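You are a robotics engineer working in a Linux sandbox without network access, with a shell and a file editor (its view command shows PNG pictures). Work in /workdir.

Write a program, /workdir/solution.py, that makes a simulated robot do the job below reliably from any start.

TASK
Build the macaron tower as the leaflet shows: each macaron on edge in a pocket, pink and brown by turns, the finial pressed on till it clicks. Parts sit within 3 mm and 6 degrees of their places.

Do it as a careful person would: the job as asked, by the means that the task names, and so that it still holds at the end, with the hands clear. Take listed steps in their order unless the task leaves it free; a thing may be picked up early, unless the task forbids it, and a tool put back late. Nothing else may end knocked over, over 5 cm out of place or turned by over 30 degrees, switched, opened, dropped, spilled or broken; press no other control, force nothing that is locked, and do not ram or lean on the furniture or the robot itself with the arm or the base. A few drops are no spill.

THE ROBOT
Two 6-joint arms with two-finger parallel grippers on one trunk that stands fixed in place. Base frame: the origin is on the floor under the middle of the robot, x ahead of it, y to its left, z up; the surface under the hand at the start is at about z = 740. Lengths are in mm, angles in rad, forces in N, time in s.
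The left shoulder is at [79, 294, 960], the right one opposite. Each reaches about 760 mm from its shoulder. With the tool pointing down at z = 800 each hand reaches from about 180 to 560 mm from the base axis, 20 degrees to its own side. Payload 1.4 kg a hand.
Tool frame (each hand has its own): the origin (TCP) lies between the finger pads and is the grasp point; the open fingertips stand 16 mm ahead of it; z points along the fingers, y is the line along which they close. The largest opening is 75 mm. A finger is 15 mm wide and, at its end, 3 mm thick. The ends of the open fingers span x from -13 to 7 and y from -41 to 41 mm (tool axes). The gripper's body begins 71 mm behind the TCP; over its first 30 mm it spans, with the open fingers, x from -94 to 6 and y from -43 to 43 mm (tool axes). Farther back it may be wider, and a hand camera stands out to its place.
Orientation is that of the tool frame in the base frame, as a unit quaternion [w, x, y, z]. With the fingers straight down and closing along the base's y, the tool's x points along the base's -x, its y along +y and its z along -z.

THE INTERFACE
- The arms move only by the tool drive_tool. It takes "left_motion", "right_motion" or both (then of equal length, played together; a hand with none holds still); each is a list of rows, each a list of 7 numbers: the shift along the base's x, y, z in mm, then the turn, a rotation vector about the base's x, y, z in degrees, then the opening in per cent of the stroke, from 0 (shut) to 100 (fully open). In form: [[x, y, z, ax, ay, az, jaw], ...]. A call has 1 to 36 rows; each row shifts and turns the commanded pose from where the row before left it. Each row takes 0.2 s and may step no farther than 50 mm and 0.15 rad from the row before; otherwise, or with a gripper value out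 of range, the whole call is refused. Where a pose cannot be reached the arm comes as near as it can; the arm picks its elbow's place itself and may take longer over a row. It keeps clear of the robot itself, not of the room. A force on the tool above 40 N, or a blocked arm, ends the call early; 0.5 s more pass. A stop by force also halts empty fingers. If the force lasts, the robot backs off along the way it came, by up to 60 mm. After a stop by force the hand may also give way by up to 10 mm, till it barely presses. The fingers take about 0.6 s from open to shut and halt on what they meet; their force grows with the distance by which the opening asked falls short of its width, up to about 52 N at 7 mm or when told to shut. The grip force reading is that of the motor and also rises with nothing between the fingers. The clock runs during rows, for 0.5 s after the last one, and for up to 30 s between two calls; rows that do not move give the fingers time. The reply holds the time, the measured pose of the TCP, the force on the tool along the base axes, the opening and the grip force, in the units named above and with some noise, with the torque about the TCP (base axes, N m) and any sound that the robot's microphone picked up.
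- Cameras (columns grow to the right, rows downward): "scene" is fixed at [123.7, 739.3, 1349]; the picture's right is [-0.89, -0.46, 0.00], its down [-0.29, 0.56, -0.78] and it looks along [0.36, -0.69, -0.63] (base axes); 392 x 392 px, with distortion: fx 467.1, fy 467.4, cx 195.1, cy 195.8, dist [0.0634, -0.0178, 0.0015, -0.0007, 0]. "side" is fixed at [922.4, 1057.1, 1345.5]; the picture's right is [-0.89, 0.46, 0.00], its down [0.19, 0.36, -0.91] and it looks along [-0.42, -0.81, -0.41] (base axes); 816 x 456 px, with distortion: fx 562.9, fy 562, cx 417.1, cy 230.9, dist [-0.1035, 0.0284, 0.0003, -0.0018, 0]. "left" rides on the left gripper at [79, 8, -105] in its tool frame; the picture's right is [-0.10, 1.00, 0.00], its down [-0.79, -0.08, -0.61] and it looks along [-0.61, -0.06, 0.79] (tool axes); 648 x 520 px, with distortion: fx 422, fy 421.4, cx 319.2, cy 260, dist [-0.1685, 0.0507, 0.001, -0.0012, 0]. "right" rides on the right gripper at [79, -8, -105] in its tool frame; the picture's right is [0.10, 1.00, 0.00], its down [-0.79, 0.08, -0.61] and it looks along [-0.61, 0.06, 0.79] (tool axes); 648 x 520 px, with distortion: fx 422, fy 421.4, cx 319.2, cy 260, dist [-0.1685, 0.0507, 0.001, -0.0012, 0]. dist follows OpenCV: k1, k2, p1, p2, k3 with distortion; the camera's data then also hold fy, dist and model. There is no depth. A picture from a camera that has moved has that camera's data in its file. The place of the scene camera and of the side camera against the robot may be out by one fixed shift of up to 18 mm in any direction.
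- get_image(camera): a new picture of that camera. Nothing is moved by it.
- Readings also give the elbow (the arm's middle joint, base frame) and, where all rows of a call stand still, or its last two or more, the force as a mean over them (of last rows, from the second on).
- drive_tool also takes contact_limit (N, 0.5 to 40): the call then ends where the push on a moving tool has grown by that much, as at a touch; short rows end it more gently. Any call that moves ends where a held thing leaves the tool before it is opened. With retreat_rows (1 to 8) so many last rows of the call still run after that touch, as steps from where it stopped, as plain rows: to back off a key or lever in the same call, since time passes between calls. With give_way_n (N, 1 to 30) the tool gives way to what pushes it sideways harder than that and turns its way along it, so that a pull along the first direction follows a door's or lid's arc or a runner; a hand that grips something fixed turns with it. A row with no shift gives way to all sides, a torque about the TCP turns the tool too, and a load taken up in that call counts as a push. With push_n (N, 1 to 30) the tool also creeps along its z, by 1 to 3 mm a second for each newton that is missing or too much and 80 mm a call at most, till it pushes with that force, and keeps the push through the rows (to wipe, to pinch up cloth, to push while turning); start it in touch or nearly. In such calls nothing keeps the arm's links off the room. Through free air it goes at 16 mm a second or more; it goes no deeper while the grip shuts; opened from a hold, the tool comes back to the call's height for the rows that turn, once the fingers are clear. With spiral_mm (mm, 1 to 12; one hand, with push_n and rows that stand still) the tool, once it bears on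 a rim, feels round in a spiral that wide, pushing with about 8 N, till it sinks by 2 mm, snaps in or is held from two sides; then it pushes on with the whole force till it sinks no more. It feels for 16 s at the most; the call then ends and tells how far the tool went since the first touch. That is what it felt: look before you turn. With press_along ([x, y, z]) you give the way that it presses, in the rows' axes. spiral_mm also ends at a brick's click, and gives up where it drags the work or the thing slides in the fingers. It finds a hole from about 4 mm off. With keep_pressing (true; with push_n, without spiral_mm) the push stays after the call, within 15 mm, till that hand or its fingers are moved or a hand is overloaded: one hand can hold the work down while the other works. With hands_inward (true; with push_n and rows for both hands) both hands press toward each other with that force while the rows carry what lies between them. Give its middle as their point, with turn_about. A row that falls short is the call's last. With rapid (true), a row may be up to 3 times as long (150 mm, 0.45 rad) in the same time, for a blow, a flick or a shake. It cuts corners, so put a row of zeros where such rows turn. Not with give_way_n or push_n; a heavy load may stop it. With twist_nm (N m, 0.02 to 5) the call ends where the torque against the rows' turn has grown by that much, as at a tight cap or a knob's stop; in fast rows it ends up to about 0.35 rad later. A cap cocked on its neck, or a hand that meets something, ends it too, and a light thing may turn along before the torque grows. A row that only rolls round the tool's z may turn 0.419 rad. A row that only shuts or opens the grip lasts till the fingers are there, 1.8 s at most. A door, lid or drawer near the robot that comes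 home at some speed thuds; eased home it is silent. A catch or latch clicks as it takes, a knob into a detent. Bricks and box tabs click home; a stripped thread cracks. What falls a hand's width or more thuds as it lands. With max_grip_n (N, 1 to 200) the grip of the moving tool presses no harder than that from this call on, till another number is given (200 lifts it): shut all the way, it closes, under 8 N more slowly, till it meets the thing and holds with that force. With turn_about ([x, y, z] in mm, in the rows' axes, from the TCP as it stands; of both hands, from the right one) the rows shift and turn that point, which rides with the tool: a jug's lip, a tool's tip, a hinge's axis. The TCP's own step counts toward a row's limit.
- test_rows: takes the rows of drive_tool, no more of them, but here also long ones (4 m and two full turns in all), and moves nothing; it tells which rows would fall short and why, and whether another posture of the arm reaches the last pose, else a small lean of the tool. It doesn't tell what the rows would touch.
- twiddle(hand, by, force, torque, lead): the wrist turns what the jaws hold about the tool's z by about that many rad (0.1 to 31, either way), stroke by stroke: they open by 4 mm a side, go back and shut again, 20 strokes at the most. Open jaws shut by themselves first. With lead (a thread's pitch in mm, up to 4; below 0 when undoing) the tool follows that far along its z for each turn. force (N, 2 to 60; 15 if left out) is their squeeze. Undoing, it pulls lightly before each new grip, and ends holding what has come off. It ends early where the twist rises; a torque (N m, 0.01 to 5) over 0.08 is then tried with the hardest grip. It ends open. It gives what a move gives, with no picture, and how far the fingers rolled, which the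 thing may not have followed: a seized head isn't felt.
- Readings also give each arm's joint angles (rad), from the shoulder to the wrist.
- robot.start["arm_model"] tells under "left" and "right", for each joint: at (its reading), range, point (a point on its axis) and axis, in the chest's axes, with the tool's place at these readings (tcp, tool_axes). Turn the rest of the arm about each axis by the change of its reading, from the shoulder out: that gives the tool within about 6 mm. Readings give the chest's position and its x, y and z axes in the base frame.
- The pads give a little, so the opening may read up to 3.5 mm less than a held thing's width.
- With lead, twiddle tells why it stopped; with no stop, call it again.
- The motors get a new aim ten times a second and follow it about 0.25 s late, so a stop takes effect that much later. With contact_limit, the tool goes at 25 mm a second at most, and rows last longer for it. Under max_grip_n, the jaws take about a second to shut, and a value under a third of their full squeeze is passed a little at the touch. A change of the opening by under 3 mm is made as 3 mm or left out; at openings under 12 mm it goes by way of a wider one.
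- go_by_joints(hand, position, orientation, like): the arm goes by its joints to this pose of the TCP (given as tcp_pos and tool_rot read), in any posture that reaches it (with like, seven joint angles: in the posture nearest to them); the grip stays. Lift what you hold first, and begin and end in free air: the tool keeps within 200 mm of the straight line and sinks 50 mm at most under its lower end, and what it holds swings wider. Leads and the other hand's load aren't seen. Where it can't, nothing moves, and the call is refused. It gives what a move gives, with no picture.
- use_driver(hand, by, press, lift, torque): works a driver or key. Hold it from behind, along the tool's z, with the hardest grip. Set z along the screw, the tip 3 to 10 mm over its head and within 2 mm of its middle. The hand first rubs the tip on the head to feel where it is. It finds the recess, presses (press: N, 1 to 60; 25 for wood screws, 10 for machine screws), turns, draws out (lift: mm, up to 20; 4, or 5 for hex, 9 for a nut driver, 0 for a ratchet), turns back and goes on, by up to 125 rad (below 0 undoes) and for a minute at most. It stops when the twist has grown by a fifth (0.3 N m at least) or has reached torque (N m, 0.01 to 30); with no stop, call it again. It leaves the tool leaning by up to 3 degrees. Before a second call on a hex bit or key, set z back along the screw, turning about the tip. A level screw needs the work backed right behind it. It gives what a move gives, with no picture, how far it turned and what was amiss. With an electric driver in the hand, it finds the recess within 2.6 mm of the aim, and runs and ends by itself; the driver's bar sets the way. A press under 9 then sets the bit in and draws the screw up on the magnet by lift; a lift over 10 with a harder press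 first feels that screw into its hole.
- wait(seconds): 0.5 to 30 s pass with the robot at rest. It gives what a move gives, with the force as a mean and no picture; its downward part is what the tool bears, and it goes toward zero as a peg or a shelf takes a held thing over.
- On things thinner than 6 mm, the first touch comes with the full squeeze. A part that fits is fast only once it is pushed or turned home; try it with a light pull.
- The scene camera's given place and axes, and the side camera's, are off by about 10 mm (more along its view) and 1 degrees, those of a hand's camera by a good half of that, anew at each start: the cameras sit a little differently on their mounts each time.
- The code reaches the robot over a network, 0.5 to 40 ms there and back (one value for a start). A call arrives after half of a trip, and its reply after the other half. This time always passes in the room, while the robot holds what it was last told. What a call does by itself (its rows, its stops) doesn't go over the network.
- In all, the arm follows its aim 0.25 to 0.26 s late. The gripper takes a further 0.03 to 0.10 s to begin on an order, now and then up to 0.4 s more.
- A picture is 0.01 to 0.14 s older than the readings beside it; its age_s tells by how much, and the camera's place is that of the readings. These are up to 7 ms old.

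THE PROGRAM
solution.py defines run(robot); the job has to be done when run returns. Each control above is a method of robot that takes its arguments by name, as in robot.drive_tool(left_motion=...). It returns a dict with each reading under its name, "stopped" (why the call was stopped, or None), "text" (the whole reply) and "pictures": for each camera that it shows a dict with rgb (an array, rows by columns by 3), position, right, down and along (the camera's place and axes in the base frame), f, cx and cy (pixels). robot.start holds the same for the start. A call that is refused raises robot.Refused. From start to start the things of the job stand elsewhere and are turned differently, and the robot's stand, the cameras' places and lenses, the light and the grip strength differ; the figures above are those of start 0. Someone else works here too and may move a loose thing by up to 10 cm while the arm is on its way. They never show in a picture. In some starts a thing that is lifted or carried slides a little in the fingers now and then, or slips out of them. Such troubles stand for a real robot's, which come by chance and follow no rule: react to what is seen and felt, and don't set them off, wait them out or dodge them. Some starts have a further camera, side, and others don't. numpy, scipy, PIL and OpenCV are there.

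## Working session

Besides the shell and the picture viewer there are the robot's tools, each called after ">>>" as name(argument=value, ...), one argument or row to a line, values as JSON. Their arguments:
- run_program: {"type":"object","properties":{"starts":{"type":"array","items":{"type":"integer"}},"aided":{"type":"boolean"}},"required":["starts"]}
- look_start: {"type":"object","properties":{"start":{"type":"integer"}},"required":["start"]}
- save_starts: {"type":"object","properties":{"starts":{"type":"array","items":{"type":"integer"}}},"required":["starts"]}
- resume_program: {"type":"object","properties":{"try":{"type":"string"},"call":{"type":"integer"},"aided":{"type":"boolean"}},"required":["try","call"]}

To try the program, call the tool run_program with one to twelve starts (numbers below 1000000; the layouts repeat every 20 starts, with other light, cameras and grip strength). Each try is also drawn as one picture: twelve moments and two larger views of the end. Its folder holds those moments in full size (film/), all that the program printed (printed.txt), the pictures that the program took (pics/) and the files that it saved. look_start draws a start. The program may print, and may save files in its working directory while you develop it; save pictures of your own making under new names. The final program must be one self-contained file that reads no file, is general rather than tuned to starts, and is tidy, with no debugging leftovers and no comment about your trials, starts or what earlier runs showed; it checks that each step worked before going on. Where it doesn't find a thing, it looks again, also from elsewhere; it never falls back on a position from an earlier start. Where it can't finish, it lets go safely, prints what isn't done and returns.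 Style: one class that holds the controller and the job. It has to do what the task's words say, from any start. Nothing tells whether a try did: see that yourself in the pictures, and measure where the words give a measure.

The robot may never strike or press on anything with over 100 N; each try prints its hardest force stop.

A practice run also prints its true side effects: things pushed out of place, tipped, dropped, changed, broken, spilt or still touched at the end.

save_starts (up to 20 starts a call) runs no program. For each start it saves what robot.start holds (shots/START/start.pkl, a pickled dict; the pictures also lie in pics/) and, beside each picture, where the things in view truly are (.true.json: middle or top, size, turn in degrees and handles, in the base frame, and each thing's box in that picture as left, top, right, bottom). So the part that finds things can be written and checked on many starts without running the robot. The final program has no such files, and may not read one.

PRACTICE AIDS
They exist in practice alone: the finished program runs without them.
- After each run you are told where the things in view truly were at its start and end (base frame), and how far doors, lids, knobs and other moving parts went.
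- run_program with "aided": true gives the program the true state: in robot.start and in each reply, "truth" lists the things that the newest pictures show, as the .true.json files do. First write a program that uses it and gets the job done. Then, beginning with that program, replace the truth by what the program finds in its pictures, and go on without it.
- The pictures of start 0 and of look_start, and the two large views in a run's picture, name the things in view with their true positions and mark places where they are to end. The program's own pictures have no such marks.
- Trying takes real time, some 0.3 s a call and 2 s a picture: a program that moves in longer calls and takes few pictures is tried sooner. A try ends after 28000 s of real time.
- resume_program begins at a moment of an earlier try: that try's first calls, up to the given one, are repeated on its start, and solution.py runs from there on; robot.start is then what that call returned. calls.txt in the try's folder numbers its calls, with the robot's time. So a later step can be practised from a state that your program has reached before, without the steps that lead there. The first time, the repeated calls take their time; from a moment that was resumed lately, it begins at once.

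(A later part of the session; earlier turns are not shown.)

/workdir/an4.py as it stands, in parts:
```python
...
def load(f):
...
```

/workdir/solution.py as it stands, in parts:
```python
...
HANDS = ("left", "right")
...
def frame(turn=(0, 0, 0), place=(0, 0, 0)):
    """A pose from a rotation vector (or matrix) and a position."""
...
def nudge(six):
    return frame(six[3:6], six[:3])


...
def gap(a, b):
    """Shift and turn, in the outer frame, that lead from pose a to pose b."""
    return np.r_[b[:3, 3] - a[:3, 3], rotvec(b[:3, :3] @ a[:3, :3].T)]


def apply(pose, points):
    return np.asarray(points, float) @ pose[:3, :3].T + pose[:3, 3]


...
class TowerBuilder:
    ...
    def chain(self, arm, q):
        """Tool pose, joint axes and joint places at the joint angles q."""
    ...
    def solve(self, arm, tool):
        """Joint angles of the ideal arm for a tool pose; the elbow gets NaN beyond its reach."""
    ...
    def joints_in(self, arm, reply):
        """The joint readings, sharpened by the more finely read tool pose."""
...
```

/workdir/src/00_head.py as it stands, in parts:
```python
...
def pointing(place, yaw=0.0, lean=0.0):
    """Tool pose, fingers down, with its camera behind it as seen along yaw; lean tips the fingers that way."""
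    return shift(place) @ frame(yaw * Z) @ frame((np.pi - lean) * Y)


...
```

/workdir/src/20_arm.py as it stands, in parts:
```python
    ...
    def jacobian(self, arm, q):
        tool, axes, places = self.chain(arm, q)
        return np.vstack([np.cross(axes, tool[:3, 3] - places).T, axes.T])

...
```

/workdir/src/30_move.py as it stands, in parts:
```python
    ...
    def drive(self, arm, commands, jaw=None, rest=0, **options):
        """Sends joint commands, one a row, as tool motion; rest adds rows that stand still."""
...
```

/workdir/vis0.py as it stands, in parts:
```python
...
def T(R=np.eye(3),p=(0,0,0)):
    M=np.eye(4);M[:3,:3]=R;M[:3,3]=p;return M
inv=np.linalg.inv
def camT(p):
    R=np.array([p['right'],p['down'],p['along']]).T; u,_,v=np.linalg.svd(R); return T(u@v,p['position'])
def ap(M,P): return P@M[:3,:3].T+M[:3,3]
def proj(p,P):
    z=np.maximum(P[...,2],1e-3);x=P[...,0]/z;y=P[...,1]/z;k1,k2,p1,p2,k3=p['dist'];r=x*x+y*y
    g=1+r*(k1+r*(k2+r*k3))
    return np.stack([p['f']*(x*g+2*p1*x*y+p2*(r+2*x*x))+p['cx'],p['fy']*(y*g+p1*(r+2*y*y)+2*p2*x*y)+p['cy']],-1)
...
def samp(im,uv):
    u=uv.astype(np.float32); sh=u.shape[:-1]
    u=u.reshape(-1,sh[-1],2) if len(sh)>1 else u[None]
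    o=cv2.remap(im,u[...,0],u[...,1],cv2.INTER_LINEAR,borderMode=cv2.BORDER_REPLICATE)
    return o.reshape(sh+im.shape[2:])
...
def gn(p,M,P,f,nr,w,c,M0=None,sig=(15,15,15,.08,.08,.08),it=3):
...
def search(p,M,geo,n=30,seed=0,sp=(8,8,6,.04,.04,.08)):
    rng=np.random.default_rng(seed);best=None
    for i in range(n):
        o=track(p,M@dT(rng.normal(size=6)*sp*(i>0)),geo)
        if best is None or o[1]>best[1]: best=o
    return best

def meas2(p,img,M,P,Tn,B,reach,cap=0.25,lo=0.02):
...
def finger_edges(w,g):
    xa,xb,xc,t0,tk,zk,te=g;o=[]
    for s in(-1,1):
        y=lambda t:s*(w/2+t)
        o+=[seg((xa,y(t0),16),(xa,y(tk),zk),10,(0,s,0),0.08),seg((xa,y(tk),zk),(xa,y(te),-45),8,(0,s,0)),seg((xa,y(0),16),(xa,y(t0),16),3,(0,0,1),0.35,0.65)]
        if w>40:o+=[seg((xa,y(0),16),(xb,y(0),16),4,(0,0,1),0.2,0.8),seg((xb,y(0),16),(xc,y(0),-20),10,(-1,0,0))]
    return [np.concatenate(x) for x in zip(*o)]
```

```bash
cd /workdir; cat src/00_head.py src/10_const.py src/20_arm.py src/30_move.py; cat dev.py e3.py e3b.py
```

```text
"""Builds the macaron tower of the leaflet with two soft arms and their hand cameras.

Lengths are in mm, angles in rad and poses are 4 x 4 matrices. The joint readings only
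bring a hand near its work: every grasp and every placing is steered by what the hand's
own camera sees of the parts, whose shapes are known.
"""
import itertools
from types import SimpleNamespace

import cv2
import numpy as np
from numpy.linalg import inv, norm
from scipy.ndimage import gaussian_filter1d
from scipy.optimize import least_squares

HANDS = ("left", "right")
X, Y, Z = np.eye(3)
DEG = np.pi / 180


def frame(turn=(0, 0, 0), place=(0, 0, 0)):
    """A pose from a rotation vector (or matrix) and a position."""
    pose = np.eye(4)
    turn = np.asarray(turn, float)
    pose[:3, :3] = turn if turn.ndim == 2 else cv2.Rodrigues(turn)[0]
    pose[:3, 3] = place
    return pose


def shift(*place):
    return frame(place=np.ravel(place))


def nudge(six):
    return frame(six[3:6], six[:3])


def rotvec(pose):
    return cv2.Rodrigues(np.ascontiguousarray(pose[:3, :3]))[0].ravel()


def gap(a, b):
    """Shift and turn, in the outer frame, that lead from pose a to pose b."""
    return np.r_[b[:3, 3] - a[:3, 3], rotvec(b[:3, :3] @ a[:3, :3].T)]


def apply(pose, points):
    return np.asarray(points, float) @ pose[:3, :3].T + pose[:3, 3]


def unit(v):
    return v / (norm(v, axis=-1, keepdims=True) + 1e-12)


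def heading(v):
    return np.arctan2(v[1], v[0])


def wrap(angle, period=2 * np.pi):
    return (angle + period / 2) % period - period / 2


def pointing(place, yaw=0.0, lean=0.0):
    """Tool pose, fingers down, with its camera behind it as seen along yaw; lean tips the fingers that way."""
    return shift(place) @ frame(yaw * Z) @ frame((np.pi - lean) * Y)


class Trouble(Exception):
    """A step did not work out."""


class TowerBuilder:
    STROKE = 75.0
    PLAY = np.array([1.5, 6.5, 4.5, 8.5, 6.0, 9.0]) * 1e-3  # half of each joint's friction band, to begin with
    LEVER = np.array([450.0, 400, 350, 250, 170, 80])  # tool travel per rad of each joint, roughly

    # ---------------------------------------------------------------- arm model

    def make_arm(self, hand):
        """The arm's chain, laid out at the posture where its forearm and tool point straight ahead."""
        start = self.robot.start
        model, used = start["arm_model"][hand], [0, 1, 3, 4, 5, 6]
        chest = np.array(start["chest position"])
        at, axes = np.array(model["at"])[used], unit(np.array(model["axis"])[used])
        points = np.array(model["point"])[used] + chest
        zero = np.array([0, 0, np.pi / 2, 0, np.pi / 2, 0])
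        moved, pivots, signs = np.eye(4), [], []
        for point, axis, angle, along in zip(points, axes, zero - at, (Z, Y, Y, Y, Z, X)):
            pivots.append(apply(moved, point))
            signs.append(np.sign(moved[:3, :3] @ axis @ along))
            moved = moved @ shift(point) @ frame(axis * angle) @ shift(-point)
        pivots.append(apply(moved, np.array(model["tcp"]) + chest))
        pivots[4] = pivots[5] = np.array([pivots[4][0], pivots[4][1], pivots[5][2]])
        links = np.diff(pivots, axis=0) * [1, 0, 1]
        arm = SimpleNamespace(name=hand, side=1 if hand == "left" else -1, base=pivots[0], links=links, zero=zero,
                              signs=np.array(signs), limits=np.array(model["range"])[used], jaw=self.STROKE,
                              errors=np.zeros(12), eye=None, held=None, sightings=[])
        arm.q = self.joints_in(arm, start)
        self.reset_command(arm)
        return arm

    def chain(self, arm, q):
        """Tool pose, joint axes and joint places at the joint angles q."""
        turn, place, axes, places = np.eye(3), arm.base, [], []
        for axis, sign, angle, link in zip((Z, Y, Y, Y, Z, X), arm.signs, q - arm.zero, arm.links):
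            axes.append(turn @ axis * sign)
            places.append(place)
            turn = turn @ cv2.Rodrigues(axis * sign * angle)[0]
            place = place + turn @ link
        return frame(turn @ np.array([[0, 0, 1], [0, 1, 0], [-1, 0, 0]]), place), np.array(axes), np.array(places)

    def jacobian(self, arm, q):
        tool, axes, places = self.chain(arm, q)
        return np.vstack([np.cross(axes, tool[:3, 3] - places).T, axes.T])

    def solve(self, arm, tool):
        """Joint angles of the ideal arm for a tool pose; the elbow gets NaN beyond its reach."""
        turn = tool[:3, :3] @ np.array([[0, 0, -1], [0, 1, 0], [1, 0, 0]])
        wrist = tool[:3, 3] - turn @ arm.links[5] - arm.base
        yaw = heading(wrist)
        c, s = np.cos(yaw), np.sin(yaw)
        rest = np.array([[c, s, 0], [-s, c, 0], [0, 0, 1]]) @ turn
        pitch = np.arctan2(-rest[2, 0], rest[0, 0])
        offset, upper, fore, last = arm.links[:4, 0] - 1j * arm.links[:4, 2]
        span = np.hypot(*wrist[:2]) - 1j * wrist[2] - offset - last * np.exp(1j * pitch)
        bend = (abs(span) ** 2 - abs(upper) ** 2 - abs(fore) ** 2) / (2 * abs(upper) * abs(fore))
        elbow = np.arccos(bend) - np.angle(fore / upper) if abs(bend) < 1 else np.nan
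        shoulder = np.angle(span) - np.angle(upper + fore * np.exp(1j * elbow))
        angles = [yaw, wrap(shoulder), elbow, wrap(pitch - shoulder - elbow), np.arcsin(np.clip(rest[1, 0], -1, 1)),
                  np.arctan2(-rest[1, 2], rest[1, 1])]
        return arm.zero + arm.signs * angles

    def slack(self, arm, q):
        """How far the joints are from their limits, and the elbow from being straight."""
        if np.isnan(q).any():
            return -1.0
        return min((q - arm.limits[:, 0]).min(), (arm.limits[:, 1] - q).min(), (q[2] - 0.45) / 2)

    def joints_in(self, arm, reply):
        """The joint readings, sharpened by the more finely read tool pose."""
        q = np.array(reply[arm.name + "_joint angles"])[[0, 1, 3, 4, 5, 6]]
        w, *v = reply[arm.name + "_tool_rot"]
        tool = frame(2 * np.arctan2(norm(v), w) * unit(np.array(v)), reply[arm.name + "_tcp_pos"])
        weights = 1 / np.repeat([0.1, 8e-4], 3)
        rows = np.vstack([self.jacobian(arm, q) * weights[:, None], np.eye(6) / 8e-4])
        wanted = np.r_[gap(self.chain(arm, q)[0], tool) * weights, np.zeros(6)]
        return q + np.linalg.lstsq(rows, wanted, rcond=None)[0]

    # ---------------------------------------------------------------- motion

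    def reset_command(self, arm):
        arm.command = arm.q.copy()
        arm.lead = np.array([-self.PLAY, self.PLAY])  # command minus reading while a joint runs down, and up

    def note(self, reply):
        self.reply = reply
        for arm in self.arms.values():
            arm.q = self.joints_in(arm, reply)
            arm.width = reply[arm.name + "_width"]
        return reply

    def drive(self, arm, commands, jaw=None, rest=0, **options):
        """Sends joint commands, one a row, as tool motion; rest adds rows that stand still."""
        arm.jaw = arm.jaw if jaw is None else float(np.clip(jaw, 0, self.STROKE))
        rows, pose = [], self.chain(arm, arm.command)[0]
        for q in commands:
            target = self.chain(arm, q)[0]
            step = gap(pose, target)
            parts = int(max(norm(step[:3]) / 48, norm(step[3:]) / 0.145)) + 1
            rows += [[*step[:3] / parts, *step[3:] / parts / DEG]] * parts
            pose, arm.command = target, q
        rows += [[0] * 6] * rest
        rows = [[float(v) for v in row] + [100 * arm.jaw / self.STROKE] for row in rows]
        for first in range(0, len(rows), 36):
            reply = self.note(self.robot.drive_tool(**{arm.name + "_motion": rows[first:first + 36]}, **options))
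            if reply["stopped"]:
                self.reset_command(arm)
                raise Trouble(f"the {arm.name} arm was stopped: {reply['stopped']}")

    def follow(self, arm, path, rest=1, learn=True, **options):
        """Runs through joint readings, leading each joint by its friction in the way that it goes."""
        before, commands = arm.q, []
        last, way = before, np.zeros(6)
        for q in path:
            moves = np.abs(q - last) * self.LEVER > 0.12
            way = np.where(moves, np.sign(q - last), way)
            last = np.where(moves, q, last)
            lead = np.where(way > 0, arm.lead[1], np.where(way < 0, arm.lead[0], arm.lead.mean(0)))
            if not commands:
                commands.append(before + lead)
            commands.append(last + lead)
        self.drive(arm, commands[len(path) == 1:], rest=rest, **options)
        if not learn:
            return
        for j in np.flatnonzero(way):
            edge, lead = int(way[j] > 0), arm.command[j] - arm.q[j]
            ran = (arm.q[j] - before[j]) * way[j] * self.LEVER[j] > 0.25 or len(path) > 1
            if ran or (lead - arm.lead[edge, j]) * way[j] > 0:
                change = np.clip(lead - arm.lead[edge, j], -0.01, 0.01)
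                arm.lead[edge, j] += change * (0.7 if ran else 0.8)

    def settle(self, arm, q, within, tries=4):
        """Corrects the joints till the tool rests at q within so many mm."""
        for _ in range(tries):
            miss = self.jacobian(arm, q) @ (q - arm.q)
            if norm(miss[:3]) < within and norm(miss[3:]) < 0.01 * max(within, 1):
                break
            self.follow(arm, [q], rest=0)


# ---- development only
import pickle, time, sys
class Rec:
    def __init__(s,robot):
        s.r=robot; s.Refused=robot.Refused; s.start=robot.start; s.log=[]
    def __getattr__(s,n):
        f=getattr(s.r,n)
        def call(**k):
            r=f(**k)
            c={a:b for a,b in r.items() if a not in('pictures',)}
            c['pictures']={cn:{**{a:b for a,b in p.items() if a!='rgb'},'png':cv2.imencode('.png',p['rgb'],[cv2.IMWRITE_PNG_COMPRESSION,1])[1]} for cn,p in r.get('pictures',{}).items()}
            s.log.append((n,k,c))
            odd=[l for l in r['text'].split('\n') if not l.startswith(('left_','right_','clock','chest','left joints','right joints','taken'))]
            if odd: print('   [%d]'%len(s.log),odd)
            return r
        return call
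    def save(s): pickle.dump((s.start,s.log),open('rec.pkl','wb'))
np.set_printoptions(precision=2,suppress=True,linewidth=200)
    def __init__(self,robot):
        self.robot=robot; self.arms={h:self.make_arm(h) for h in HANDS}
    def jmove(self,arm,q):
        n=int(np.ceil((np.abs(q-arm.q)*self.LEVER).max()/35))+2
        t=np.linspace(0,1,n+1)[1:]; t=t*t*(3-2*t)
        self.follow(arm,[arm.q+(q-arm.q)*u for u in t],rest=2)
def run(robot):
    R=Rec(robot); b=TowerBuilder(R); rng=np.random.default_rng(1)
    c=np.array(robot.start['truth'][0]['centre']);c[2]=0
    try:
      for h,o in (('left','right'),('right','left')):
        arm=b.arms[h]; ot=b.arms[o]
        b.jmove(ot,b.solve(ot,pointing([300,ot.side*400,950],0)))
        az=heading(c-arm.base); qs=[]
        while len(qs)<16:
            yaw=az+rng.uniform(-1.7,1.7); lean=rng.uniform(-.6,.3)
            P=pointing(c+[0,0,rng.uniform(870,900)],yaw,lean)@shift(rng.uniform(-10,40),rng.uniform(-20,20),0)@frame([rng.uniform(-.3,.3),0,0])
            q=b.solve(arm,P)
            if b.slack(arm,q)>0.1 and P[2,3]>865 and apply(P,[-94,0,-71])[2]>870: qs.append(q)
        qs.sort(key=lambda q:q[5])
        for q in qs:
            b.jmove(arm,q); e0=b.jacobian(arm,q)@(q-arm.q); n=len(R.log); b.settle(arm,q,0.4); e=b.jacobian(arm,q)@(q-arm.q)
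            print(h,e0[:3],e[:3],len(R.log)-n,arm.lead.ravel()*1000)
            R.get_image(camera=h)
        q=qs[8]
        for j in range(6):
            for s in(1,-1):
                d=np.eye(6)[j]*s*0.04
                b.jmove(arm,q+d); b.jmove(arm,q); R.get_image(camera=h)
    finally: R.save()
```

```bash
cd /workdir; cat vis0.py; echo ------; cat fit4.py; echo -----; cat an4.py; echo ----; cat fit5.py; echo; echo ----; cat an3.py
```

```text
import numpy as np, cv2, pickle
from scipy.spatial.transform import Rotation as Rot
np.set_printoptions(precision=2,suppress=True,linewidth=200)
def Rv(v): return cv2.Rodrigues(np.asarray(v,float))[0]
def T(R=np.eye(3),p=(0,0,0)):
    M=np.eye(4);M[:3,:3]=R;M[:3,3]=p;return M
inv=np.linalg.inv
def camT(p):
    R=np.array([p['right'],p['down'],p['along']]).T; u,_,v=np.linalg.svd(R); return T(u@v,p['position'])
def ap(M,P): return P@M[:3,:3].T+M[:3,3]
def proj(p,P):
    z=np.maximum(P[...,2],1e-3);x=P[...,0]/z;y=P[...,1]/z;k1,k2,p1,p2,k3=p['dist'];r=x*x+y*y
    g=1+r*(k1+r*(k2+r*k3))
    return np.stack([p['f']*(x*g+2*p1*x*y+p2*(r+2*x*x))+p['cx'],p['fy']*(y*g+p1*(r+2*y*y)+2*p2*x*y)+p['cy']],-1)
def rays(p,uv):
    K=np.array([[p['f'],0,p['cx']],[0,p['fy'],p['cy']],[0,0,1]])
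    n=cv2.undistortPointsIter(np.asarray(uv,float).reshape(-1,1,2),K,np.array(p['dist']),None,None,(3,30,1e-8)).reshape(-1,2)
    return np.c_[n,np.ones(len(n))]
def samp(im,uv):
    u=uv.astype(np.float32); sh=u.shape[:-1]
    u=u.reshape(-1,sh[-1],2) if len(sh)>1 else u[None]
    o=cv2.remap(im,u[...,0],u[...,1],cv2.INTER_LINEAR,borderMode=cv2.BORDER_REPLICATE)
    return o.reshape(sh+im.shape[2:])
def rectify(p,Tco,z,half=110,res=4):
    g=np.arange(-half*res,half*res)/res
    X,Y=np.meshgrid(g,-g); P=np.stack([X,Y,0*X+z],-1)
    return samp(p['rgb'],proj(p,ap(Tco,P)))
def dT(x): return T(Rv(x[3:6]),x[:3])

from scipy.ndimage import gaussian_filter1d
def logg(p):
    if 'log' not in p: p['log']=np.log(cv2.GaussianBlur(p['rgb'].astype(np.float32).mean(2),(0,0),0.6)+8)
    return p['log']
def tier_edges(n,Rr,Rp,Lh,Wh,t,h,kind):
    """returns P, tangent, bright-side normal. Lh, Wh = inner half sizes"""
    P=[];Tn=[];B=[]
    offs={'bar':[(t/2,1)],'edge':[(0,1),(t,-1)]}[kind]
    for k in range(n):
        R=Rv([0,0,2*np.pi*k/n])
        for o,sg in offs:
            for s in (-1,1):
                for y in np.linspace(-16,16,7): P.append(R@[Rp+s*(Wh+o),y,h]);Tn.append(R@[0,1,0]);B.append(R@[s*sg,0,0])
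                for x in np.linspace(-8,8,4): P.append(R@[Rp+x,s*(Lh+o),h]);Tn.append(R@[1,0,0]);B.append(R@[0,s*sg,0])
    if kind=='edge':
        for a in np.arange(0,2*np.pi,np.pi/40):
            c,s=np.cos(a),np.sin(a);P.append([Rr*c,Rr*s,0]);Tn.append([-s,c,0]);B.append([-c,-s,0])
    return np.array(P),np.array(Tn,float),np.array(B,float)
def measure(p,M,P,Tn,B,reach,kind,step=0.25,t=2.5):
    s=np.arange(-reach-3.5,reach+3.5+1e-6,step)
    Q=P[:,None,None]+s[None,None,:,None]*B[:,None,None]+np.array([-1.5,0,1.5])[None,:,None,None]*Tn[:,None,None]
    uv=proj(p,ap(M,Q)); I=samp(logg(p),uv).mean(1)
    if kind=='bar':
        k=int(round(t*0.9/step));G=gaussian_filter1d(I,0.5/step,axis=1)
        a=G-np.roll(G,k,1);b=G-np.roll(G,-k,1);Rs=np.minimum(a,b)+0.25*(a+b)
    else: Rs=gaussian_filter1d(I,0.3/step,axis=1,order=1)/step
    pk=(Rs>np.roll(Rs,1,1))&(Rs>=np.roll(Rs,-1,1))&(np.abs(s)<=reach)
    sc=np.where(pk,np.minimum(Rs,0.25)*(1-0.6*(s/reach)**2),-1);j=sc.argmax(1).clip(1,len(s)-2);i=np.arange(len(P))
    a,b,c=Rs[i,j-1],Rs[i,j],Rs[i,j+1];off=s[j]+step*0.5*(a-c)/np.minimum(a-2*b+c,-1e-9)
    off=np.where(sc[i,j]>0,off,0)
    f=proj(p,ap(M,P+off[:,None]*B));tg=proj(p,ap(M,P+off[:,None]*B+0.5*Tn))-f;nr=np.c_[-tg[:,1],tg[:,0]];nr/=np.linalg.norm(nr,axis=1)[:,None]+1e-9
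    H,W=p['rgb'].shape[:2]
    lev=np.exp(I[i,j]);ok=(sc[i,j]>0.015)&(f[:,0]>4)&(f[:,0]<W-5)&(f[:,1]>4)&(f[:,1]<H-5)&(np.exp(I[:,len(s)//2-8:len(s)//2+9].min(1))>60)
    return f,nr,ok*np.minimum(b/0.08,1).clip(0),off
def gn(p,M,P,f,nr,w,c,M0=None,sig=(15,15,15,.08,.08,.08),it=3):
    for _ in range(it):
        r=((proj(p,ap(M,P))-f)*nr).sum(1)
        J=np.stack([(((proj(p,ap(M@dT(np.eye(6)[k]*e),P))-f)*nr).sum(1)-r)/e for k,e in enumerate([.01]*3+[1e-4]*3)],1)
        ww=w/(1+(r/c)**2)**2
        A=J.T@(J*ww[:,None])/c**2+np.diag(1/np.array(sig)**2);g=J.T@(ww*r)/c**2
        if M0 is not None:
            D=inv(M0)@M; g=g+np.r_[D[:3,3],cv2.Rodrigues(D[:3,:3])[0].ravel()]/np.array(sig)**2
        M=M@dT(-np.linalg.solve(A,g))
    return M,r,ww
def track(p,M,geo,stages=((9,6),(7,4),(5,3),(3,2),(2,1.5))):
    P,Tn,B=tier_edges(*geo,'bar');M0=M
    for reach,c in stages:
        f,nr,w,off=measure(p,M,P,Tn,B,reach,'bar');M,r,ww=gn(p,M,P,f,nr,w,c,M0)
    score=(w*(np.abs(r)<1.2)).sum()
    P,Tn,B=tier_edges(*geo,'edge')
    for reach,c in ((1.2,1),(1.0,0.7)):
        f,nr,w,off=measure(p,M,P,Tn,B,reach,'edge');M,r,ww=gn(p,M,P,f,nr,w,c,M0)
    return M,score,(f,nr,ww,r)
def search(p,M,geo,n=30,seed=0,sp=(8,8,6,.04,.04,.08)):
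    rng=np.random.default_rng(seed);best=None
    for i in range(n):
        o=track(p,M@dT(rng.normal(size=6)*sp*(i>0)),geo)
        if best is None or o[1]>best[1]: best=o
    return best

def meas2(p,img,M,P,Tn,B,reach,cap=0.25,lo=0.02):
    uv=proj(p,ap(M,P));tg=proj(p,ap(M,P+0.2*Tn))-uv;tg/=np.linalg.norm(tg,axis=1)[:,None]+1e-9;nr=np.c_[-tg[:,1],tg[:,0]]
    nr*=np.sign(((proj(p,ap(M,P+0.2*B))-uv)*nr).sum(1))[:,None]
    step=0.5;s=np.arange(-reach-3,reach+3+1e-6,step)
    I=samp(img,uv[:,None,None]+s[None,None,:,None]*nr[:,None,None]+np.array([-1.5,0,1.5])[None,:,None,None]*tg[:,None,None]).mean(1)
    Rs=gaussian_filter1d(I,0.7/step,axis=1,order=1)/step
    pk=(Rs>np.roll(Rs,1,1))&(Rs>=np.roll(Rs,-1,1))&(np.abs(s)<=reach)
    sc=np.where(pk,np.minimum(Rs,cap)*(1-0.6*(s/reach)**2),-1);j=sc.argmax(1).clip(1,len(s)-2);i=np.arange(len(P))
    a,b,c=Rs[i,j-1],Rs[i,j],Rs[i,j+1];off=np.where(sc[i,j]>0,s[j]+step*0.5*(a-c)/np.minimum(a-2*b+c,-1e-9),0)
    f=uv+off[:,None]*nr;H,W=img.shape
    ok=(sc[i,j]>lo)&(f[:,0]>4)&(f[:,0]<W-5)&(f[:,1]>4)&(f[:,1]<H-5)
    return f,nr,ok*np.minimum(b/cap*2,1).clip(0),off
def seg(a,b,n,B,lo=0.12,hi=0.88):
    a=np.array(a,float);b=np.array(b,float);t=np.linspace(lo,hi,n)[:,None]
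    return a+t*(b-a),np.tile((b-a)/np.linalg.norm(b-a),(n,1)),np.tile(np.array(B,float),(n,1))
def finger_edges(w,g):
    xa,xb,xc,t0,tk,zk,te=g;o=[]
    for s in(-1,1):
        y=lambda t:s*(w/2+t)
        o+=[seg((xa,y(t0),16),(xa,y(tk),zk),10,(0,s,0),0.08),seg((xa,y(tk),zk),(xa,y(te),-45),8,(0,s,0)),seg((xa,y(0),16),(xa,y(t0),16),3,(0,0,1),0.35,0.65)]
        if w>40:o+=[seg((xa,y(0),16),(xb,y(0),16),4,(0,0,1),0.2,0.8),seg((xb,y(0),16),(xc,y(0),-20),10,(-1,0,0))]
    return [np.concatenate(x) for x in zip(*o)]
------
from vis0 import *
from lib0 import q2R
from scipy.optimize import least_squares
from scipy.sparse import lil_matrix
def X(p,st,h): return inv(camT(p))@T(q2R(st[h+'_tool_rot']),st[h+'_tcp_pos'])
V=[]
for s in range(20):
    st=pickle.load(open(f'shots/{s}/start.pkl','rb'))
    for h in('left','right'): V.append(([(st['pictures'][h],75)],X(st['pictures'][h],st,h),f'{s}{h[0]}'))
start,log,mv=pickle.load(open('runs/004_start14/log.pkl','rb'))
L={n:(r['pictures'][c],st) for n,c,r,st in log}
V.append(([(L[n][0],L[n][1]['left_width']) for n in('a11','f0','f1','f2')],X(*L['a11'],'left'),'multi'))
g=np.array([6,-5,-30,1.5,5.9,-15,18])
def lin(p): return cv2.GaussianBlur(p['rgb'].astype(np.float32).mean(2),(0,0),0.6)/100
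Ms=[]
for ps,M0,n in V:
    p,w=ps[0];P,Tn,B=finger_edges(w,g);I=cv2.GaussianBlur(np.log(lin(p)+.1),(0,0),2)
    uv=proj(p,ap(M0,P));f,nr,_,_=meas2(p,I,M0,P,Tn,B,2)
    D=np.mgrid[-16:16.1:1,-16:16.1:1,-24:24.1:2].reshape(3,-1).T
    U=proj(p,ap(M0,P)[None]+D[:,None]);sc=np.clip(samp(I,U+2.5*nr)-samp(I,U-2.5*nr),-.3,.3).sum(1)
    M=T(p=D[sc.argmax()])@M0
    for reach,c in((6,3),(4,2),(3,1.5)):
        f,nr,w_,_=meas2(p,lin(p),M,P,Tn,B,reach,0.1);M,r,ww=gn(p,M,P,f,nr,w_,c,M0,(8,8,8,.01,.01,.01))
    Ms.append(M)
for rnd in range(4):
    D=[[meas2(p,lin(p),M,*finger_edges(w,g),3,0.1) for p,w in v[0]] for v,M in zip(V,Ms)]
    def res(x,parts=False):
        o=[]
        for k,(v,M,d) in enumerate(zip(V,Ms,D)):
            Mk=M@dT(x[7+6*k:13+6*k]);E=inv(Mk)@v[1];cam=inv(Mk)[:3,3]-inv(v[1])[:3,3]
            o.append(np.concatenate([np.sqrt(ww)*((proj(p,ap(Mk,FE(w,tuple(x[:7]))))-f)*nr).sum(1) for (p,w),(f,nr,ww,_) in zip(v[0],d)]+[cam/5*.5,cv2.Rodrigues(E[:3,:3])[0].ravel()/.01*.5]))
        return o if parts else np.concatenate(o)
    import functools
    FE=functools.lru_cache(50)(lambda w,g:finger_edges(w,g)[0])
    x0=np.r_[g,np.zeros(6*len(V))];ps=res(x0,True);S=lil_matrix((sum(map(len,ps)),len(x0)));i=0
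    for k,q in enumerate(ps): S[i:i+len(q),:7]=1;S[i:i+len(q),7+6*k:13+6*k]=1;i+=len(q)
    s=least_squares(res,x0,jac_sparsity=S,loss='cauchy',f_scale=0.7,max_nfev=25,x_scale='jac');g=s.x[:7];print(g,s.cost)
    Ms=[M@dT(s.x[7+6*k:13+6*k]) for k,M in enumerate(Ms)]
for v,M,r in zip(V,Ms,res(s.x,True)):
    if v[2] in('0l','0r','1l','1r','2l','2r','14l','14r','multi'): print(v[2],inv(v[1])[:3,3],inv(M)[:3,3]-inv(v[1])[:3,3],np.degrees(cv2.Rodrigues((inv(M)@v[1])[:3,:3])[0].ravel()),np.median(np.abs(r)).round(2),(np.abs(r)>1).sum())
e=np.array([np.r_[inv(M)[:3,3]-inv(v[1])[:3,3],np.degrees(cv2.Rodrigues((inv(M)@v[1])[:3,:3])[0].ravel())] for v,M in zip(V,Ms)]);print(e.mean(0),e.std(0),np.abs(e).max(0))
pickle.dump({v[2]:M for v,M in zip(V,Ms)},open('v/handeye.pkl','wb'))
-----
import pickle,sys
from solution import *
np.set_printoptions(precision=2,suppress=True,linewidth=220)
def load(f):
    start,log=pickle.load(open(f,'rb'))
    class R: pass
    R.start=start
    b=TowerBuilder(R);D={'left':[],'right':[]}
    cmd={h:b.chain(a,a.q)[0] for h,a in b.arms.items()}
    for i,(n,k,r) in enumerate(log):
        if n!='drive_tool': continue
        h='left' if 'left_motion' in k else 'right';a=b.arms[h]
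        for row in k[h+'_motion']:
            c=cmd[h].copy();c[:3,3]+=row[:3];c[:3,:3]=frame(np.radians(row[3:6]))[:3,:3]@c[:3,:3];cmd[h]=c
        qc=b.solve(a,cmd[h]);q=b.joints_in(a,r);J=b.jacobian(a,q);J[:3]/=1000
        D[h].append((qc,q,J,np.r_[r[h+'_wrist_force'],r[h+'_torque']],len(k[h+'_motion'])))
    return b,D
if __name__=='__main__':
  b,D=load(sys.argv[1])
  for h in D:
    d=D[h];U=np.array([x[0]-x[1] for x in d]);W=np.array([x[3] for x in d]);J=np.array([x[2] for x in d])
    tau=np.einsum('nij,ni->nj',J,W);A=np.c_[U,np.ones(len(U))]
    K=np.linalg.lstsq(A,tau,rcond=None)[0];print(h,'full\n',K.T,'res',(tau-A@K).std(0),'of',tau.std(0))
    for name,M in(('trans',np.array([np.linalg.pinv(j[:3].T) for j in J])),('trans3',np.array([np.c_[np.linalg.pinv(j[:3,:3].T),np.zeros((3,3))] for j in J])),('fullF',np.array([np.linalg.pinv(j.T)[:3] for j in J]))):
        A=np.concatenate([M*U[:,None,:],M],2).reshape(-1,12);k=np.linalg.lstsq(A,W[:,:3].ravel(),rcond=None)[0];print(name,k,(W[:,:3].ravel()-A@k).std(),W[:,:3].std())
----
from vis0 import *
from lib0 import q2R
from scipy.optimize import least_squares
start,log,mv=pickle.load(open('runs/004_start14/log.pkl','rb'))
L={n:(r['pictures'][c],st) for n,c,r,st in log}
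M=pickle.load(open('v/handeye.pkl','rb'))['14l'];g=[6.03,-3.49,-31.7,0.98,6.7,-16.84,18.2]
def lin(p): return cv2.GaussianBlur(p['rgb'].astype(np.float32).mean(2),(0,0),0.6)/100
for n in('a00','a03','a08','a11','f2','f1','f0','g0','g1','g2','g4'):
    p,st=L[n];w=st['left_width'];P,Tn,B=finger_edges(w,g);x=np.zeros(4)
    def Q(x): return P+np.where(P[:,1:2]<0,[0,x[0],x[1]],[0,x[2],x[3]])
    for reach in(6,4,3):
        f,nr,ww,_=meas2(p,lin(p),M,Q(x),Tn,B,reach,0.1)
        s=least_squares(lambda x:np.sqrt(ww)*((proj(p,ap(M,Q(x)))-f)*nr).sum(1),x,loss='cauchy',f_scale=.7);x=s.x
    print(n,w,x,np.median(np.abs(s.fun)).round(2))

----
import pickle,sys
from solution import *
start,log=pickle.load(open(sys.argv[1],'rb'))
class R: pass
R.start=start
b=TowerBuilder(R);np.set_printoptions(precision=1,suppress=True,linewidth=220)
cmd={h:b.chain(a,a.q)[0] for h,a in b.arms.items()};last={h:a.q for h,a in b.arms.items()};lc=dict(last)
for i,(n,k,r) in enumerate(log):
    if n!='drive_tool': continue
    h='left' if 'left_motion' in k else 'right';a=b.arms[h]
    for row in k[h+'_motion']:
        c=cmd[h].copy();c[:3,3]+=row[:3];c[:3,:3]=frame(np.radians(row[3:6]))[:3,:3]@c[:3,:3];cmd[h]=c
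    qc=b.solve(a,cmd[h]);q=b.joints_in(a,r)
    tau=b.jacobian(a,q).T@np.r_[np.array(r[h+'_wrist_force'])/1000,r[h+'_torque']]
    if int(sys.argv[2])<=i<int(sys.argv[3]):
        f=lambda v,p='%6.1f':''.join(p%x for x in v)
        print('%3d %2d'%(i,len(k[h+'_motion'])),'dc',f(np.clip((qc-lc[h])*1e3,-99,99)),'|dq',f(np.clip((q-last[h])*1e3,-99,99)),'|u',f((qc-q)*1e3),'|tau',f(tau[:4],'%6.2f'))
    last[h]=q;lc[h]=qc
```

View /workdir/start0/pics/000_side.png

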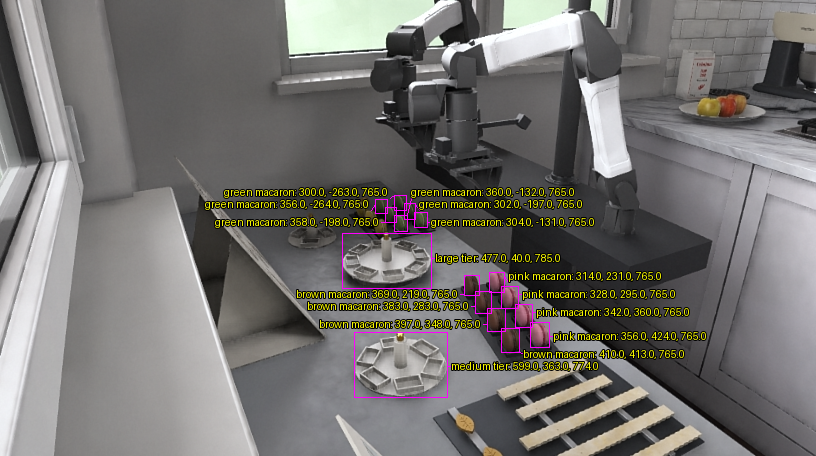

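View /workdir/start0/pics/000_left.png

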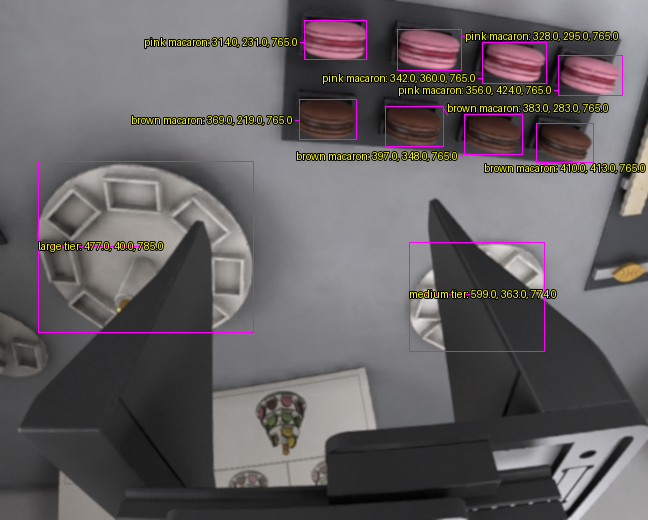

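```bash
cd /workdir; cat > an5.py <<'EOF'
import pickle,sys
import vis0 as V
from solution import *
np.set_printoptions(precision=2,suppress=True,linewidth=220)
g=[6.03,-3.49,-31.7,0.98,6.7,-16.84,18.2]
geo=(8,98,76,19.4,12.2,2.5,9)
def lin(p): return cv2.GaussianBlur(p['rgb'].astype(np.float32).mean(2),(0,0),0.6)/100
def handeye(p,M0,w=75):
    P,Tn,B=V.finger_edges(w,g);I=cv2.GaussianBlur(np.log(lin(p)+.1),(0,0),2)
    f,nr,_,_=V.meas2(p,I,M0,P,Tn,B,2)
    D=np.mgrid[-16:16.1:1,-16:16.1:1,-24:24.1:2].reshape(3,-1).T
    U=V.proj(p,V.ap(M0,P)[None]+D[:,None]);sc=np.clip(V.samp(I,U+2.5*nr)-V.samp(I,U-2.5*nr),-.3,.3).sum(1)
    M=V.T(p=D[sc.argmax()])@M0
    for reach,c in((6,3),(4,2),(3,1.5)):
        f,nr,w_,_=V.meas2(p,lin(p),M,P,Tn,B,reach,0.1);M,r,ww=V.gn(p,M,P,f,nr,w_,c,M0,(8,8,8,.01,.01,.01))
    return M
out={}
for s in (11,18,5):
    start,log=pickle.load(open(f'runs/005_start{s}/rec.pkl','rb'))
    class R: pass
    R.start=start
    b=TowerBuilder(R)
    t=start['truth'][0]; print(t)
    c=np.array(t['centre'],float);c[2]=765
    O=frame(np.radians(t['yaw']+90)*Z,c)
    cmd={h:b.chain(a,a.q)[0] for h,a in b.arms.items()}
    last=start;D={'left':[],'right':[]};X0={}
    for h,a in b.arms.items():
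        X0[h]=inv(V.camT(start['pictures'][h]))@b.chain(a,a.q)[0]
        D[h+'X']=handeye(start['pictures'][h],X0[h]);D[h+'X0']=X0[h]
    E={h:None for h in HANDS}
    for n,k,r in log:
        if n=='drive_tool':
            last=r;h='left' if 'left_motion' in k else 'right'
            for row in k[h+'_motion']:
                c=cmd[h].copy();c[:3,3]+=row[:3];c[:3,:3]=frame(np.radians(row[3:6]))[:3,:3]@c[:3,:3];cmd[h]=c
            continue
        h=k['camera'];a=b.arms[h];p=dict(r['pictures'][h]);p['rgb']=cv2.imdecode(p['png'],1)
        q=b.joints_in(a,last);tool=b.chain(a,q)[0]
        M0=D[h+'X']@inv(tool)@O
        M,sc,(f,nr,ww,rr)=V.search(p,M0 if E[h] is None else E[h]@M0,geo,n=8)
        if sc<60: M,sc,(f,nr,ww,rr)=V.search(p,M0,geo,n=30)
        if sc>60:E[h]=M@inv(M0)
        D[h].append((q,b.solve(a,cmd[h]),M,sc,V.camT(p)))
    out[s]=(O,D)
    for h in HANDS: print(s,h,[int(d[3]) for d in D[h]])
pickle.dump(out,open('v/cal.pkl','wb'))
EOF
time python3 an5.py
```

```text
{'name': 'large tier', 'centre': [352.0, 9.0, 785.0], 'size': [196.0, 196.0, 90.0], 'yaw': -98.0, 'tilt': 0, 'foot_top_z': [740.0, 830.0]}
11 left [161, 148, 147, 124, 159, 146, 154, 137, 131, 145, 114, 145, 147, 116, 157, 141, 132, 134, 132, 130, 129, 129, 132, 136, 131, 130, 130, 130]
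11 right [152, 162, 135, 151, 128, 162, 150, 151, 147, 159, 153, 163, 161, 157, 154, 151, 146, 149, 147, 147, 148, 142, 150, 148, 149, 146, 148, 143]
{'name': 'large tier', 'centre': [313.0, 45.0, 785.0], 'size': [196.0, 196.0, 90.0], 'yaw': 91.0, 'tilt': 0, 'foot_top_z': [740.0, 830.0]}
18 left [127, 158, 143, 157, 166, 129, 156, 126, 161, 150, 149, 127, 151, 158, 140, 154, 160, 157, 159, 159, 157, 159, 159, 159, 158, 157, 159, 160]
18 right [45, 147, 147, 154, 144, 151, 153, 154, 158, 143, 153, 108, 153, 149, 157, 135, 158, 157, 157, 158, 156, 157, 161, 155, 156, 157, 159, 159]
{'name': 'large tier', 'centre': [399.0, -82.0, 785.0], 'size': [196.0, 196.0, 90.0], 'yaw': 0.0, 'tilt': 0, 'foot_top_z': [740.0, 830.0]}
5 left [151, 149, 145, 155, 159, 131, 162, 157, 158, 164, 154, 132, 159, 162, 161, 158, 155, 159, 159, 155, 156, 157, 156, 158, 156, 156, 156, 159]
5 right [98, 131, 114, 141, 164, 122, 161, 110, 166, 131, 154, 146, 157, 149, 158, 147, 165, 165, 165, 164, 164, 165, 164, 166, 165, 165, 164, 163]
real	0m52.238s
user	0m50.686s
sys	0m0.782s
```

```bash
cd /workdir; cat > an6.py <<'EOF'
import pickle,sys
from solution import *
np.set_printoptions(precision=2,suppress=True,linewidth=220)
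out=pickle.load(open('v/cal.pkl','rb'))
def grav(b,a,q):
    tool,axes,pl=b.chain(a,q)
    # point masses: upper, fore, wrist, hand
    pts=[(1,1.3,(pl[1]+pl[2])/2),(2,1.0,(pl[2]+pl[3])/2),(3,0.5,pl[4]),(5,0.9,apply(tool,[-35,0,-100]))]
    t=np.zeros(6)
    for k,m,p in pts:
        for j in range(k+1): t[j]+=axes[j]@np.cross((p-pl[j])/1000,[0,0,-9.81*m])
    return t
for s,(O,D) in out.items():
    start,log=pickle.load(open(f'runs/005_start{s}/rec.pkl','rb'))
    class R: pass
    R.start=start
    b=TowerBuilder(R)
    for h in HANDS:
        a=b.arms[h];d=[x for x in D[h] if x[3]>100];Xf=D[h+'X']
        G=np.array([grav(b,a,x[0]) for x in d])
        if s==11: print(G.min(0),G.max(0))
        for name,use in(('off',[1,0,0,0]),('off+eye',[1,0,1,0]),('off+grav',[1,1,0,0]),('off+grav+eye',[1,1,1,0]),('all',[1,1,1,1])):
            def res(x,raw=False):
                r=[]
                for (q,qc,M,sc,C),gg in zip(d,G):
                    qq=q+x[:6]+use[1]*x[6:12]*gg+use[3]*x[18:24]*np.tanh((qc-q)/0.004)
                    Mp=Xf@nudge(use[2]*x[12:18])@inv(b.chain(a,qq)[0])@O@nudge([x[24],x[25],0,0,0,x[26]])
                    e=gap(Mp,M);r.append(e*[1,1,1,57.3,57.3,57.3])
                r=np.array(r)
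                if raw:return r
                return np.r_[(r*[2,2,2,3,3,3]).ravel(),x[:6]/.05,x[6:12]/.01,x[12:15]/5,x[15:18]/.01,x[18:24]/.005,x[24:26]/.4,x[26]/.005]
            o=least_squares(res,np.zeros(27),x_scale='jac');x=o.x
            print(s,h,name,'rms',res(x,True).std(0),'off',x[:6]*1e3,*(['k',x[6:12]*1e3] if use[1] else []),*(['eye',x[12:15],x[15:18]*57.3] if use[2] else []),*(['bl',x[18:24]*1e3] if use[3] else []))
EOF
time python3 an6.py
```

```text
[ 0.    7.57  4.21 -0.4  -0.26 -0.02] [ 0.   10.14  4.87  0.44  0.3   0.02]
11 left off rms [1.13 0.73 0.63 0.21 0.14 0.17] off [-6.54  7.66 16.91 -1.59 18.66 -8.86]
11 left off+eye rms [0.98 0.67 0.6  0.23 0.16 0.18] off [ -7.67   8.14   8.85   5.54  17.77 -13.15] eye [-1.38  0.55 -1.83] [ 0.11  0.22 -0.04]
11 left off+grav rms [0.83 0.65 0.53 0.26 0.19 0.19] off [ -6.03   6.7  -29.81   0.66  19.28  -8.72] k [ -0.     0.61   8.51  -1.09 -24.36  -1.22]
11 left off+grav+eye rms [0.72 0.54 0.6  0.2  0.16 0.15] off [ -7.53  14.36  -4.83  14.58  18.86 -16.61] k [ -0.     0.01  -0.08  15.9  -12.3   -0.38] eye [-1.45  0.88 -2.81] [-0.02  0.34 -0.05]
11 left all rms [0.59 0.53 0.51 0.17 0.13 0.13] off [ -6.19   9.35 -31.73  18.21  20.15 -13.76] k [-0.    0.58  5.21 15.18 -5.56 -0.04] eye [-1.35  0.54 -3.36] [-0.06  0.34 -0.04] bl [-1.44 -0.83 -1.67  0.67 -1.87 -1.06]
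[ 0.    8.52  4.41 -0.23 -0.28 -0.02] [ 0.   10.75  4.78  0.16  0.4   0.02]
11 right off rms [0.84 0.7  0.47 0.19 0.19 0.12] off [ 34.6   -7.99  24.75 -52.4   58.78 -23.78]
11 right off+eye rms [0.74 0.56 0.45 0.14 0.16 0.11] off [ 34.28  -3.05  15.45 -46.24  60.77 -24.32] eye [-1.37 -0.22 -0.3 ] [0.23 0.21 0.06]
11 right off+grav rms [0.66 0.63 0.54 0.2  0.22 0.12] off [ 35.11 -21.88 -46.02 -54.3   60.04 -20.78] k [-0.    1.32 15.89 -5.26 -6.79 -0.63]
11 right off+grav+eye rms [0.65 0.54 0.46 0.09 0.15 0.11] off [ 35.07 -15.89 -23.64 -41.3   61.36 -21.22] k [-0.    0.87  8.11  7.13 12.04 -0.13] eye [-1.21 -0.06 -2.52] [0.26 0.11 0.05]
11 right all rms [0.51 0.51 0.4  0.08 0.12 0.11] off [ 35.37 -18.05 -18.79 -40.05  61.59 -21.47] k [0.   1.11 6.87 7.59 9.11 0.22] eye [-1.17  0.05 -2.76] [0.26 0.15 0.05] bl [ 0.44 -1.03 -0.99 -0.49 -1.75 -1.  ]
18 left off rms [0.9  1.31 0.73 0.21 0.13 0.14] off [ 15.29 -25.39  49.58 -87.41 -11.29  65.54]
18 left off+eye rms [0.73 1.22 0.88 0.34 0.24 0.17] off [ 12.52 -17.81  39.17 -77.58 -14.36  58.08] eye [-1.56  0.4  -0.13] [-0.02  0.79  0.13]
18 left off+grav rms [0.71 0.54 0.49 0.39 0.32 0.34] off [  16.8  -102.83   45.41 -104.46   -9.5    67.96] k [-0.    6.26  9.39 -6.   31.11  1.29]
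18 left off+grav+eye rms [0.6  0.57 0.45 0.43 0.2  0.25] off [ 15.38 -99.39  38.68 -83.45 -10.97  61.68] k [-0.    6.48  6.75  3.63 36.32  1.97] eye [-1.24  0.16 -2.65] [-0.13  0.59  0.14]
18 left all rms [0.51 0.53 0.37 0.41 0.19 0.25] off [ 15.6  -99.98  36.88 -83.23 -10.25  63.39] k [-0.    6.58  7.08  3.91 39.76  2.21] eye [-1.23  0.15 -2.61] [-0.16  0.58  0.14] bl [ 0.13 -1.46 -0.92 -0.73 -1.38 -1.14]
18 right off rms [0.82 1.   0.41 0.15 0.33 0.16] off [-15.07  14.5    7.99  23.8   23.61 -16.89]
18 right off+eye rms [0.79 0.88 0.35 0.19 0.41 0.19] off [-17.82  11.87   8.16  23.95  20.16 -18.43] eye [-0.2  -0.87 -1.18] [-0.38 -0.02  0.05]
18 right off+grav rms [0.74 0.75 0.44 0.22 0.3  0.16] off [-14.77  48.31 -34.75  35.88  25.01  -9.56] k [  0.    -2.04   4.35   9.29 -18.28  -1.8 ]
18 right off+grav+eye rms [0.73 0.68 0.43 0.21 0.27 0.14] off [-17.12  50.57 -21.06  45.94  20.99  -9.69] k [-0.   -2.11 -0.78 18.99 -7.92 -1.09] eye [-0.72 -0.35 -1.98] [-0.23  0.21  0.03]
18 right all rms [0.64 0.61 0.4  0.2  0.28 0.14] off [-17.9   51.09 -36.26  45.94  20.77 -10.65] k [-0.   -2.17  2.47 15.29 -7.28 -1.35] eye [-0.76 -0.42 -1.95] [-0.23  0.22  0.03] bl [-2.15 -1.5  -1.61 -1.42 -0.53 -0.88]
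5 left off rms [0.48 0.97 0.68 0.38 0.14 0.15] off [-20.98   7.57  20.8   -2.25 -23.12 -37.68]
5 left off+eye rms [0.44 0.86 0.62 0.3  0.12 0.13] off [-19.66   9.94   5.06  11.61 -22.35 -41.53] eye [-0.75  0.15 -3.38] [ 0.14  0.39 -0.1 ]
5 left off+grav rms [0.37 0.9  0.54 0.42 0.18 0.17] off [-20.92   7.68 -13.72   0.52 -24.42 -40.99] k [ -0.     0.41   5.5   -2.19 -12.44  -0.06]
5 left off+grav+eye rms [0.31 0.84 0.58 0.27 0.09 0.12] off [-19.55   7.67  -7.83  16.57 -21.95 -43.79] k [ 0.    0.71  0.24 14.74 -2.89  1.18] eye [-0.82  0.4  -3.73] [ 0.12  0.47 -0.1 ]
5 left all rms [0.31 0.73 0.49 0.25 0.08 0.11] off [-19.07  11.66  11.57  16.36 -20.99 -41.39] k [ 0.    0.38 -3.86 16.93 -1.23  0.83] eye [-0.95  0.35 -3.67] [ 0.08  0.44 -0.1 ] bl [ 0.26 -1.49 -0.73 -0.43 -0.53 -0.07]
5 right off rms [1.2  1.3  0.77 0.17 0.14 0.13] off [   7.84  -53.54   91.17 -117.36  -25.31   84.36]
5 right off+eye rms [1.06 1.16 0.62 0.24 0.33 0.16] off [   8.12  -34.33   69.49 -100.87  -25.31   80.62] eye [-2.1  -0.31  1.72] [-0.    1.03 -0.18]
5 right off+grav rms [0.68 0.56 0.57 0.32 0.27 0.21] off [   7.88 -134.94   79.5  -129.5   -26.32   83.46] k [  0.     7.31   8.17 -14.9   30.67  -0.45]
5 right off+grav+eye rms [0.67 0.54 0.47 0.34 0.25 0.15] off [   7.23 -121.92   80.05 -116.04  -28.3    80.15] k [-0.    6.96  4.41 -9.49 31.55  1.2 ] eye [-1.34 -0.05 -0.41] [-0.13  0.51 -0.18]
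5 right all rms [0.62 0.4  0.42 0.34 0.24 0.15] off [   7.21 -120.56   85.37 -118.15  -28.51   80.58] k [-0.    6.74  3.6  -9.47 34.64  0.91] eye [-1.4  -0.08 -0.13] [-0.15  0.46 -0.18] bl [-0.76 -1.23 -0.32 -0.74 -1.04 -1.23]
real	0m36.299s
user	0m36.151s
sys	0m0.082s
```

```bash
cd /workdir
cat > e4.py <<'EOF'
def run(robot):
    b=TowerBuilder(robot); arm=b.arms['left']; L=[]
    q0=b.solve(arm,pointing([480,150,880],-0.2,0.1))
    def go(cs,tag,rest=0):
        b.drive(arm,cs,rest=rest); r=b.reply
        L.append((tag,arm.command.copy(),arm.q.copy(),np.r_[r['left_wrist_force'],r['left_torque']],r['clock']))
    try:
        go([arm.q+(q0-arm.q)*u for u in np.linspace(0,1,12)[1:]],'in',4)
        for j in range(6):
            e=np.eye(6)[j]*1e-3; st=[.5,1,1,1.5,1.5,2][j]
            for v in np.r_[np.arange(1,17),np.arange(15,-17,-1),np.arange(-15,1)]: go([q0+e*v*st*1.5],('A',j))
        for j in (1,2,3):
            e=np.eye(6)[j]*1e-3
            for n in (1,4,12):
                for v in (25,-25,25,0):
                    c=arm.command.copy(); go([c+(q0+e*v-c)*u for u in np.linspace(0,1,n+1)[1:]],('B',j,n)); go([arm.command],('Bw',j,n),2)
        rng=np.random.default_rng(0)
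        for i in range(12):
            q=q0+rng.normal(size=6)*0.02; amp=np.array([5,14,14,20,16,20])*1e-3
            go([q],'C0',2)
            w=np.tile([1,1,-1,-1] if i%2 else [1,-1,1,-1],9)*np.linspace(1,0.15,36);w[-1]=0
            go([q+amp*x for x in w],('C',i%2))
    finally:
        import pickle; pickle.dump((L,q0,b.jacobian(arm,q0)),open('L.pkl','wb'))
EOF
cat src/00_head.py src/10_const.py src/20_arm.py src/30_move.py e3.py e4.py > solution.py; python3 -c "import solution"
```

```text
(no output)
```

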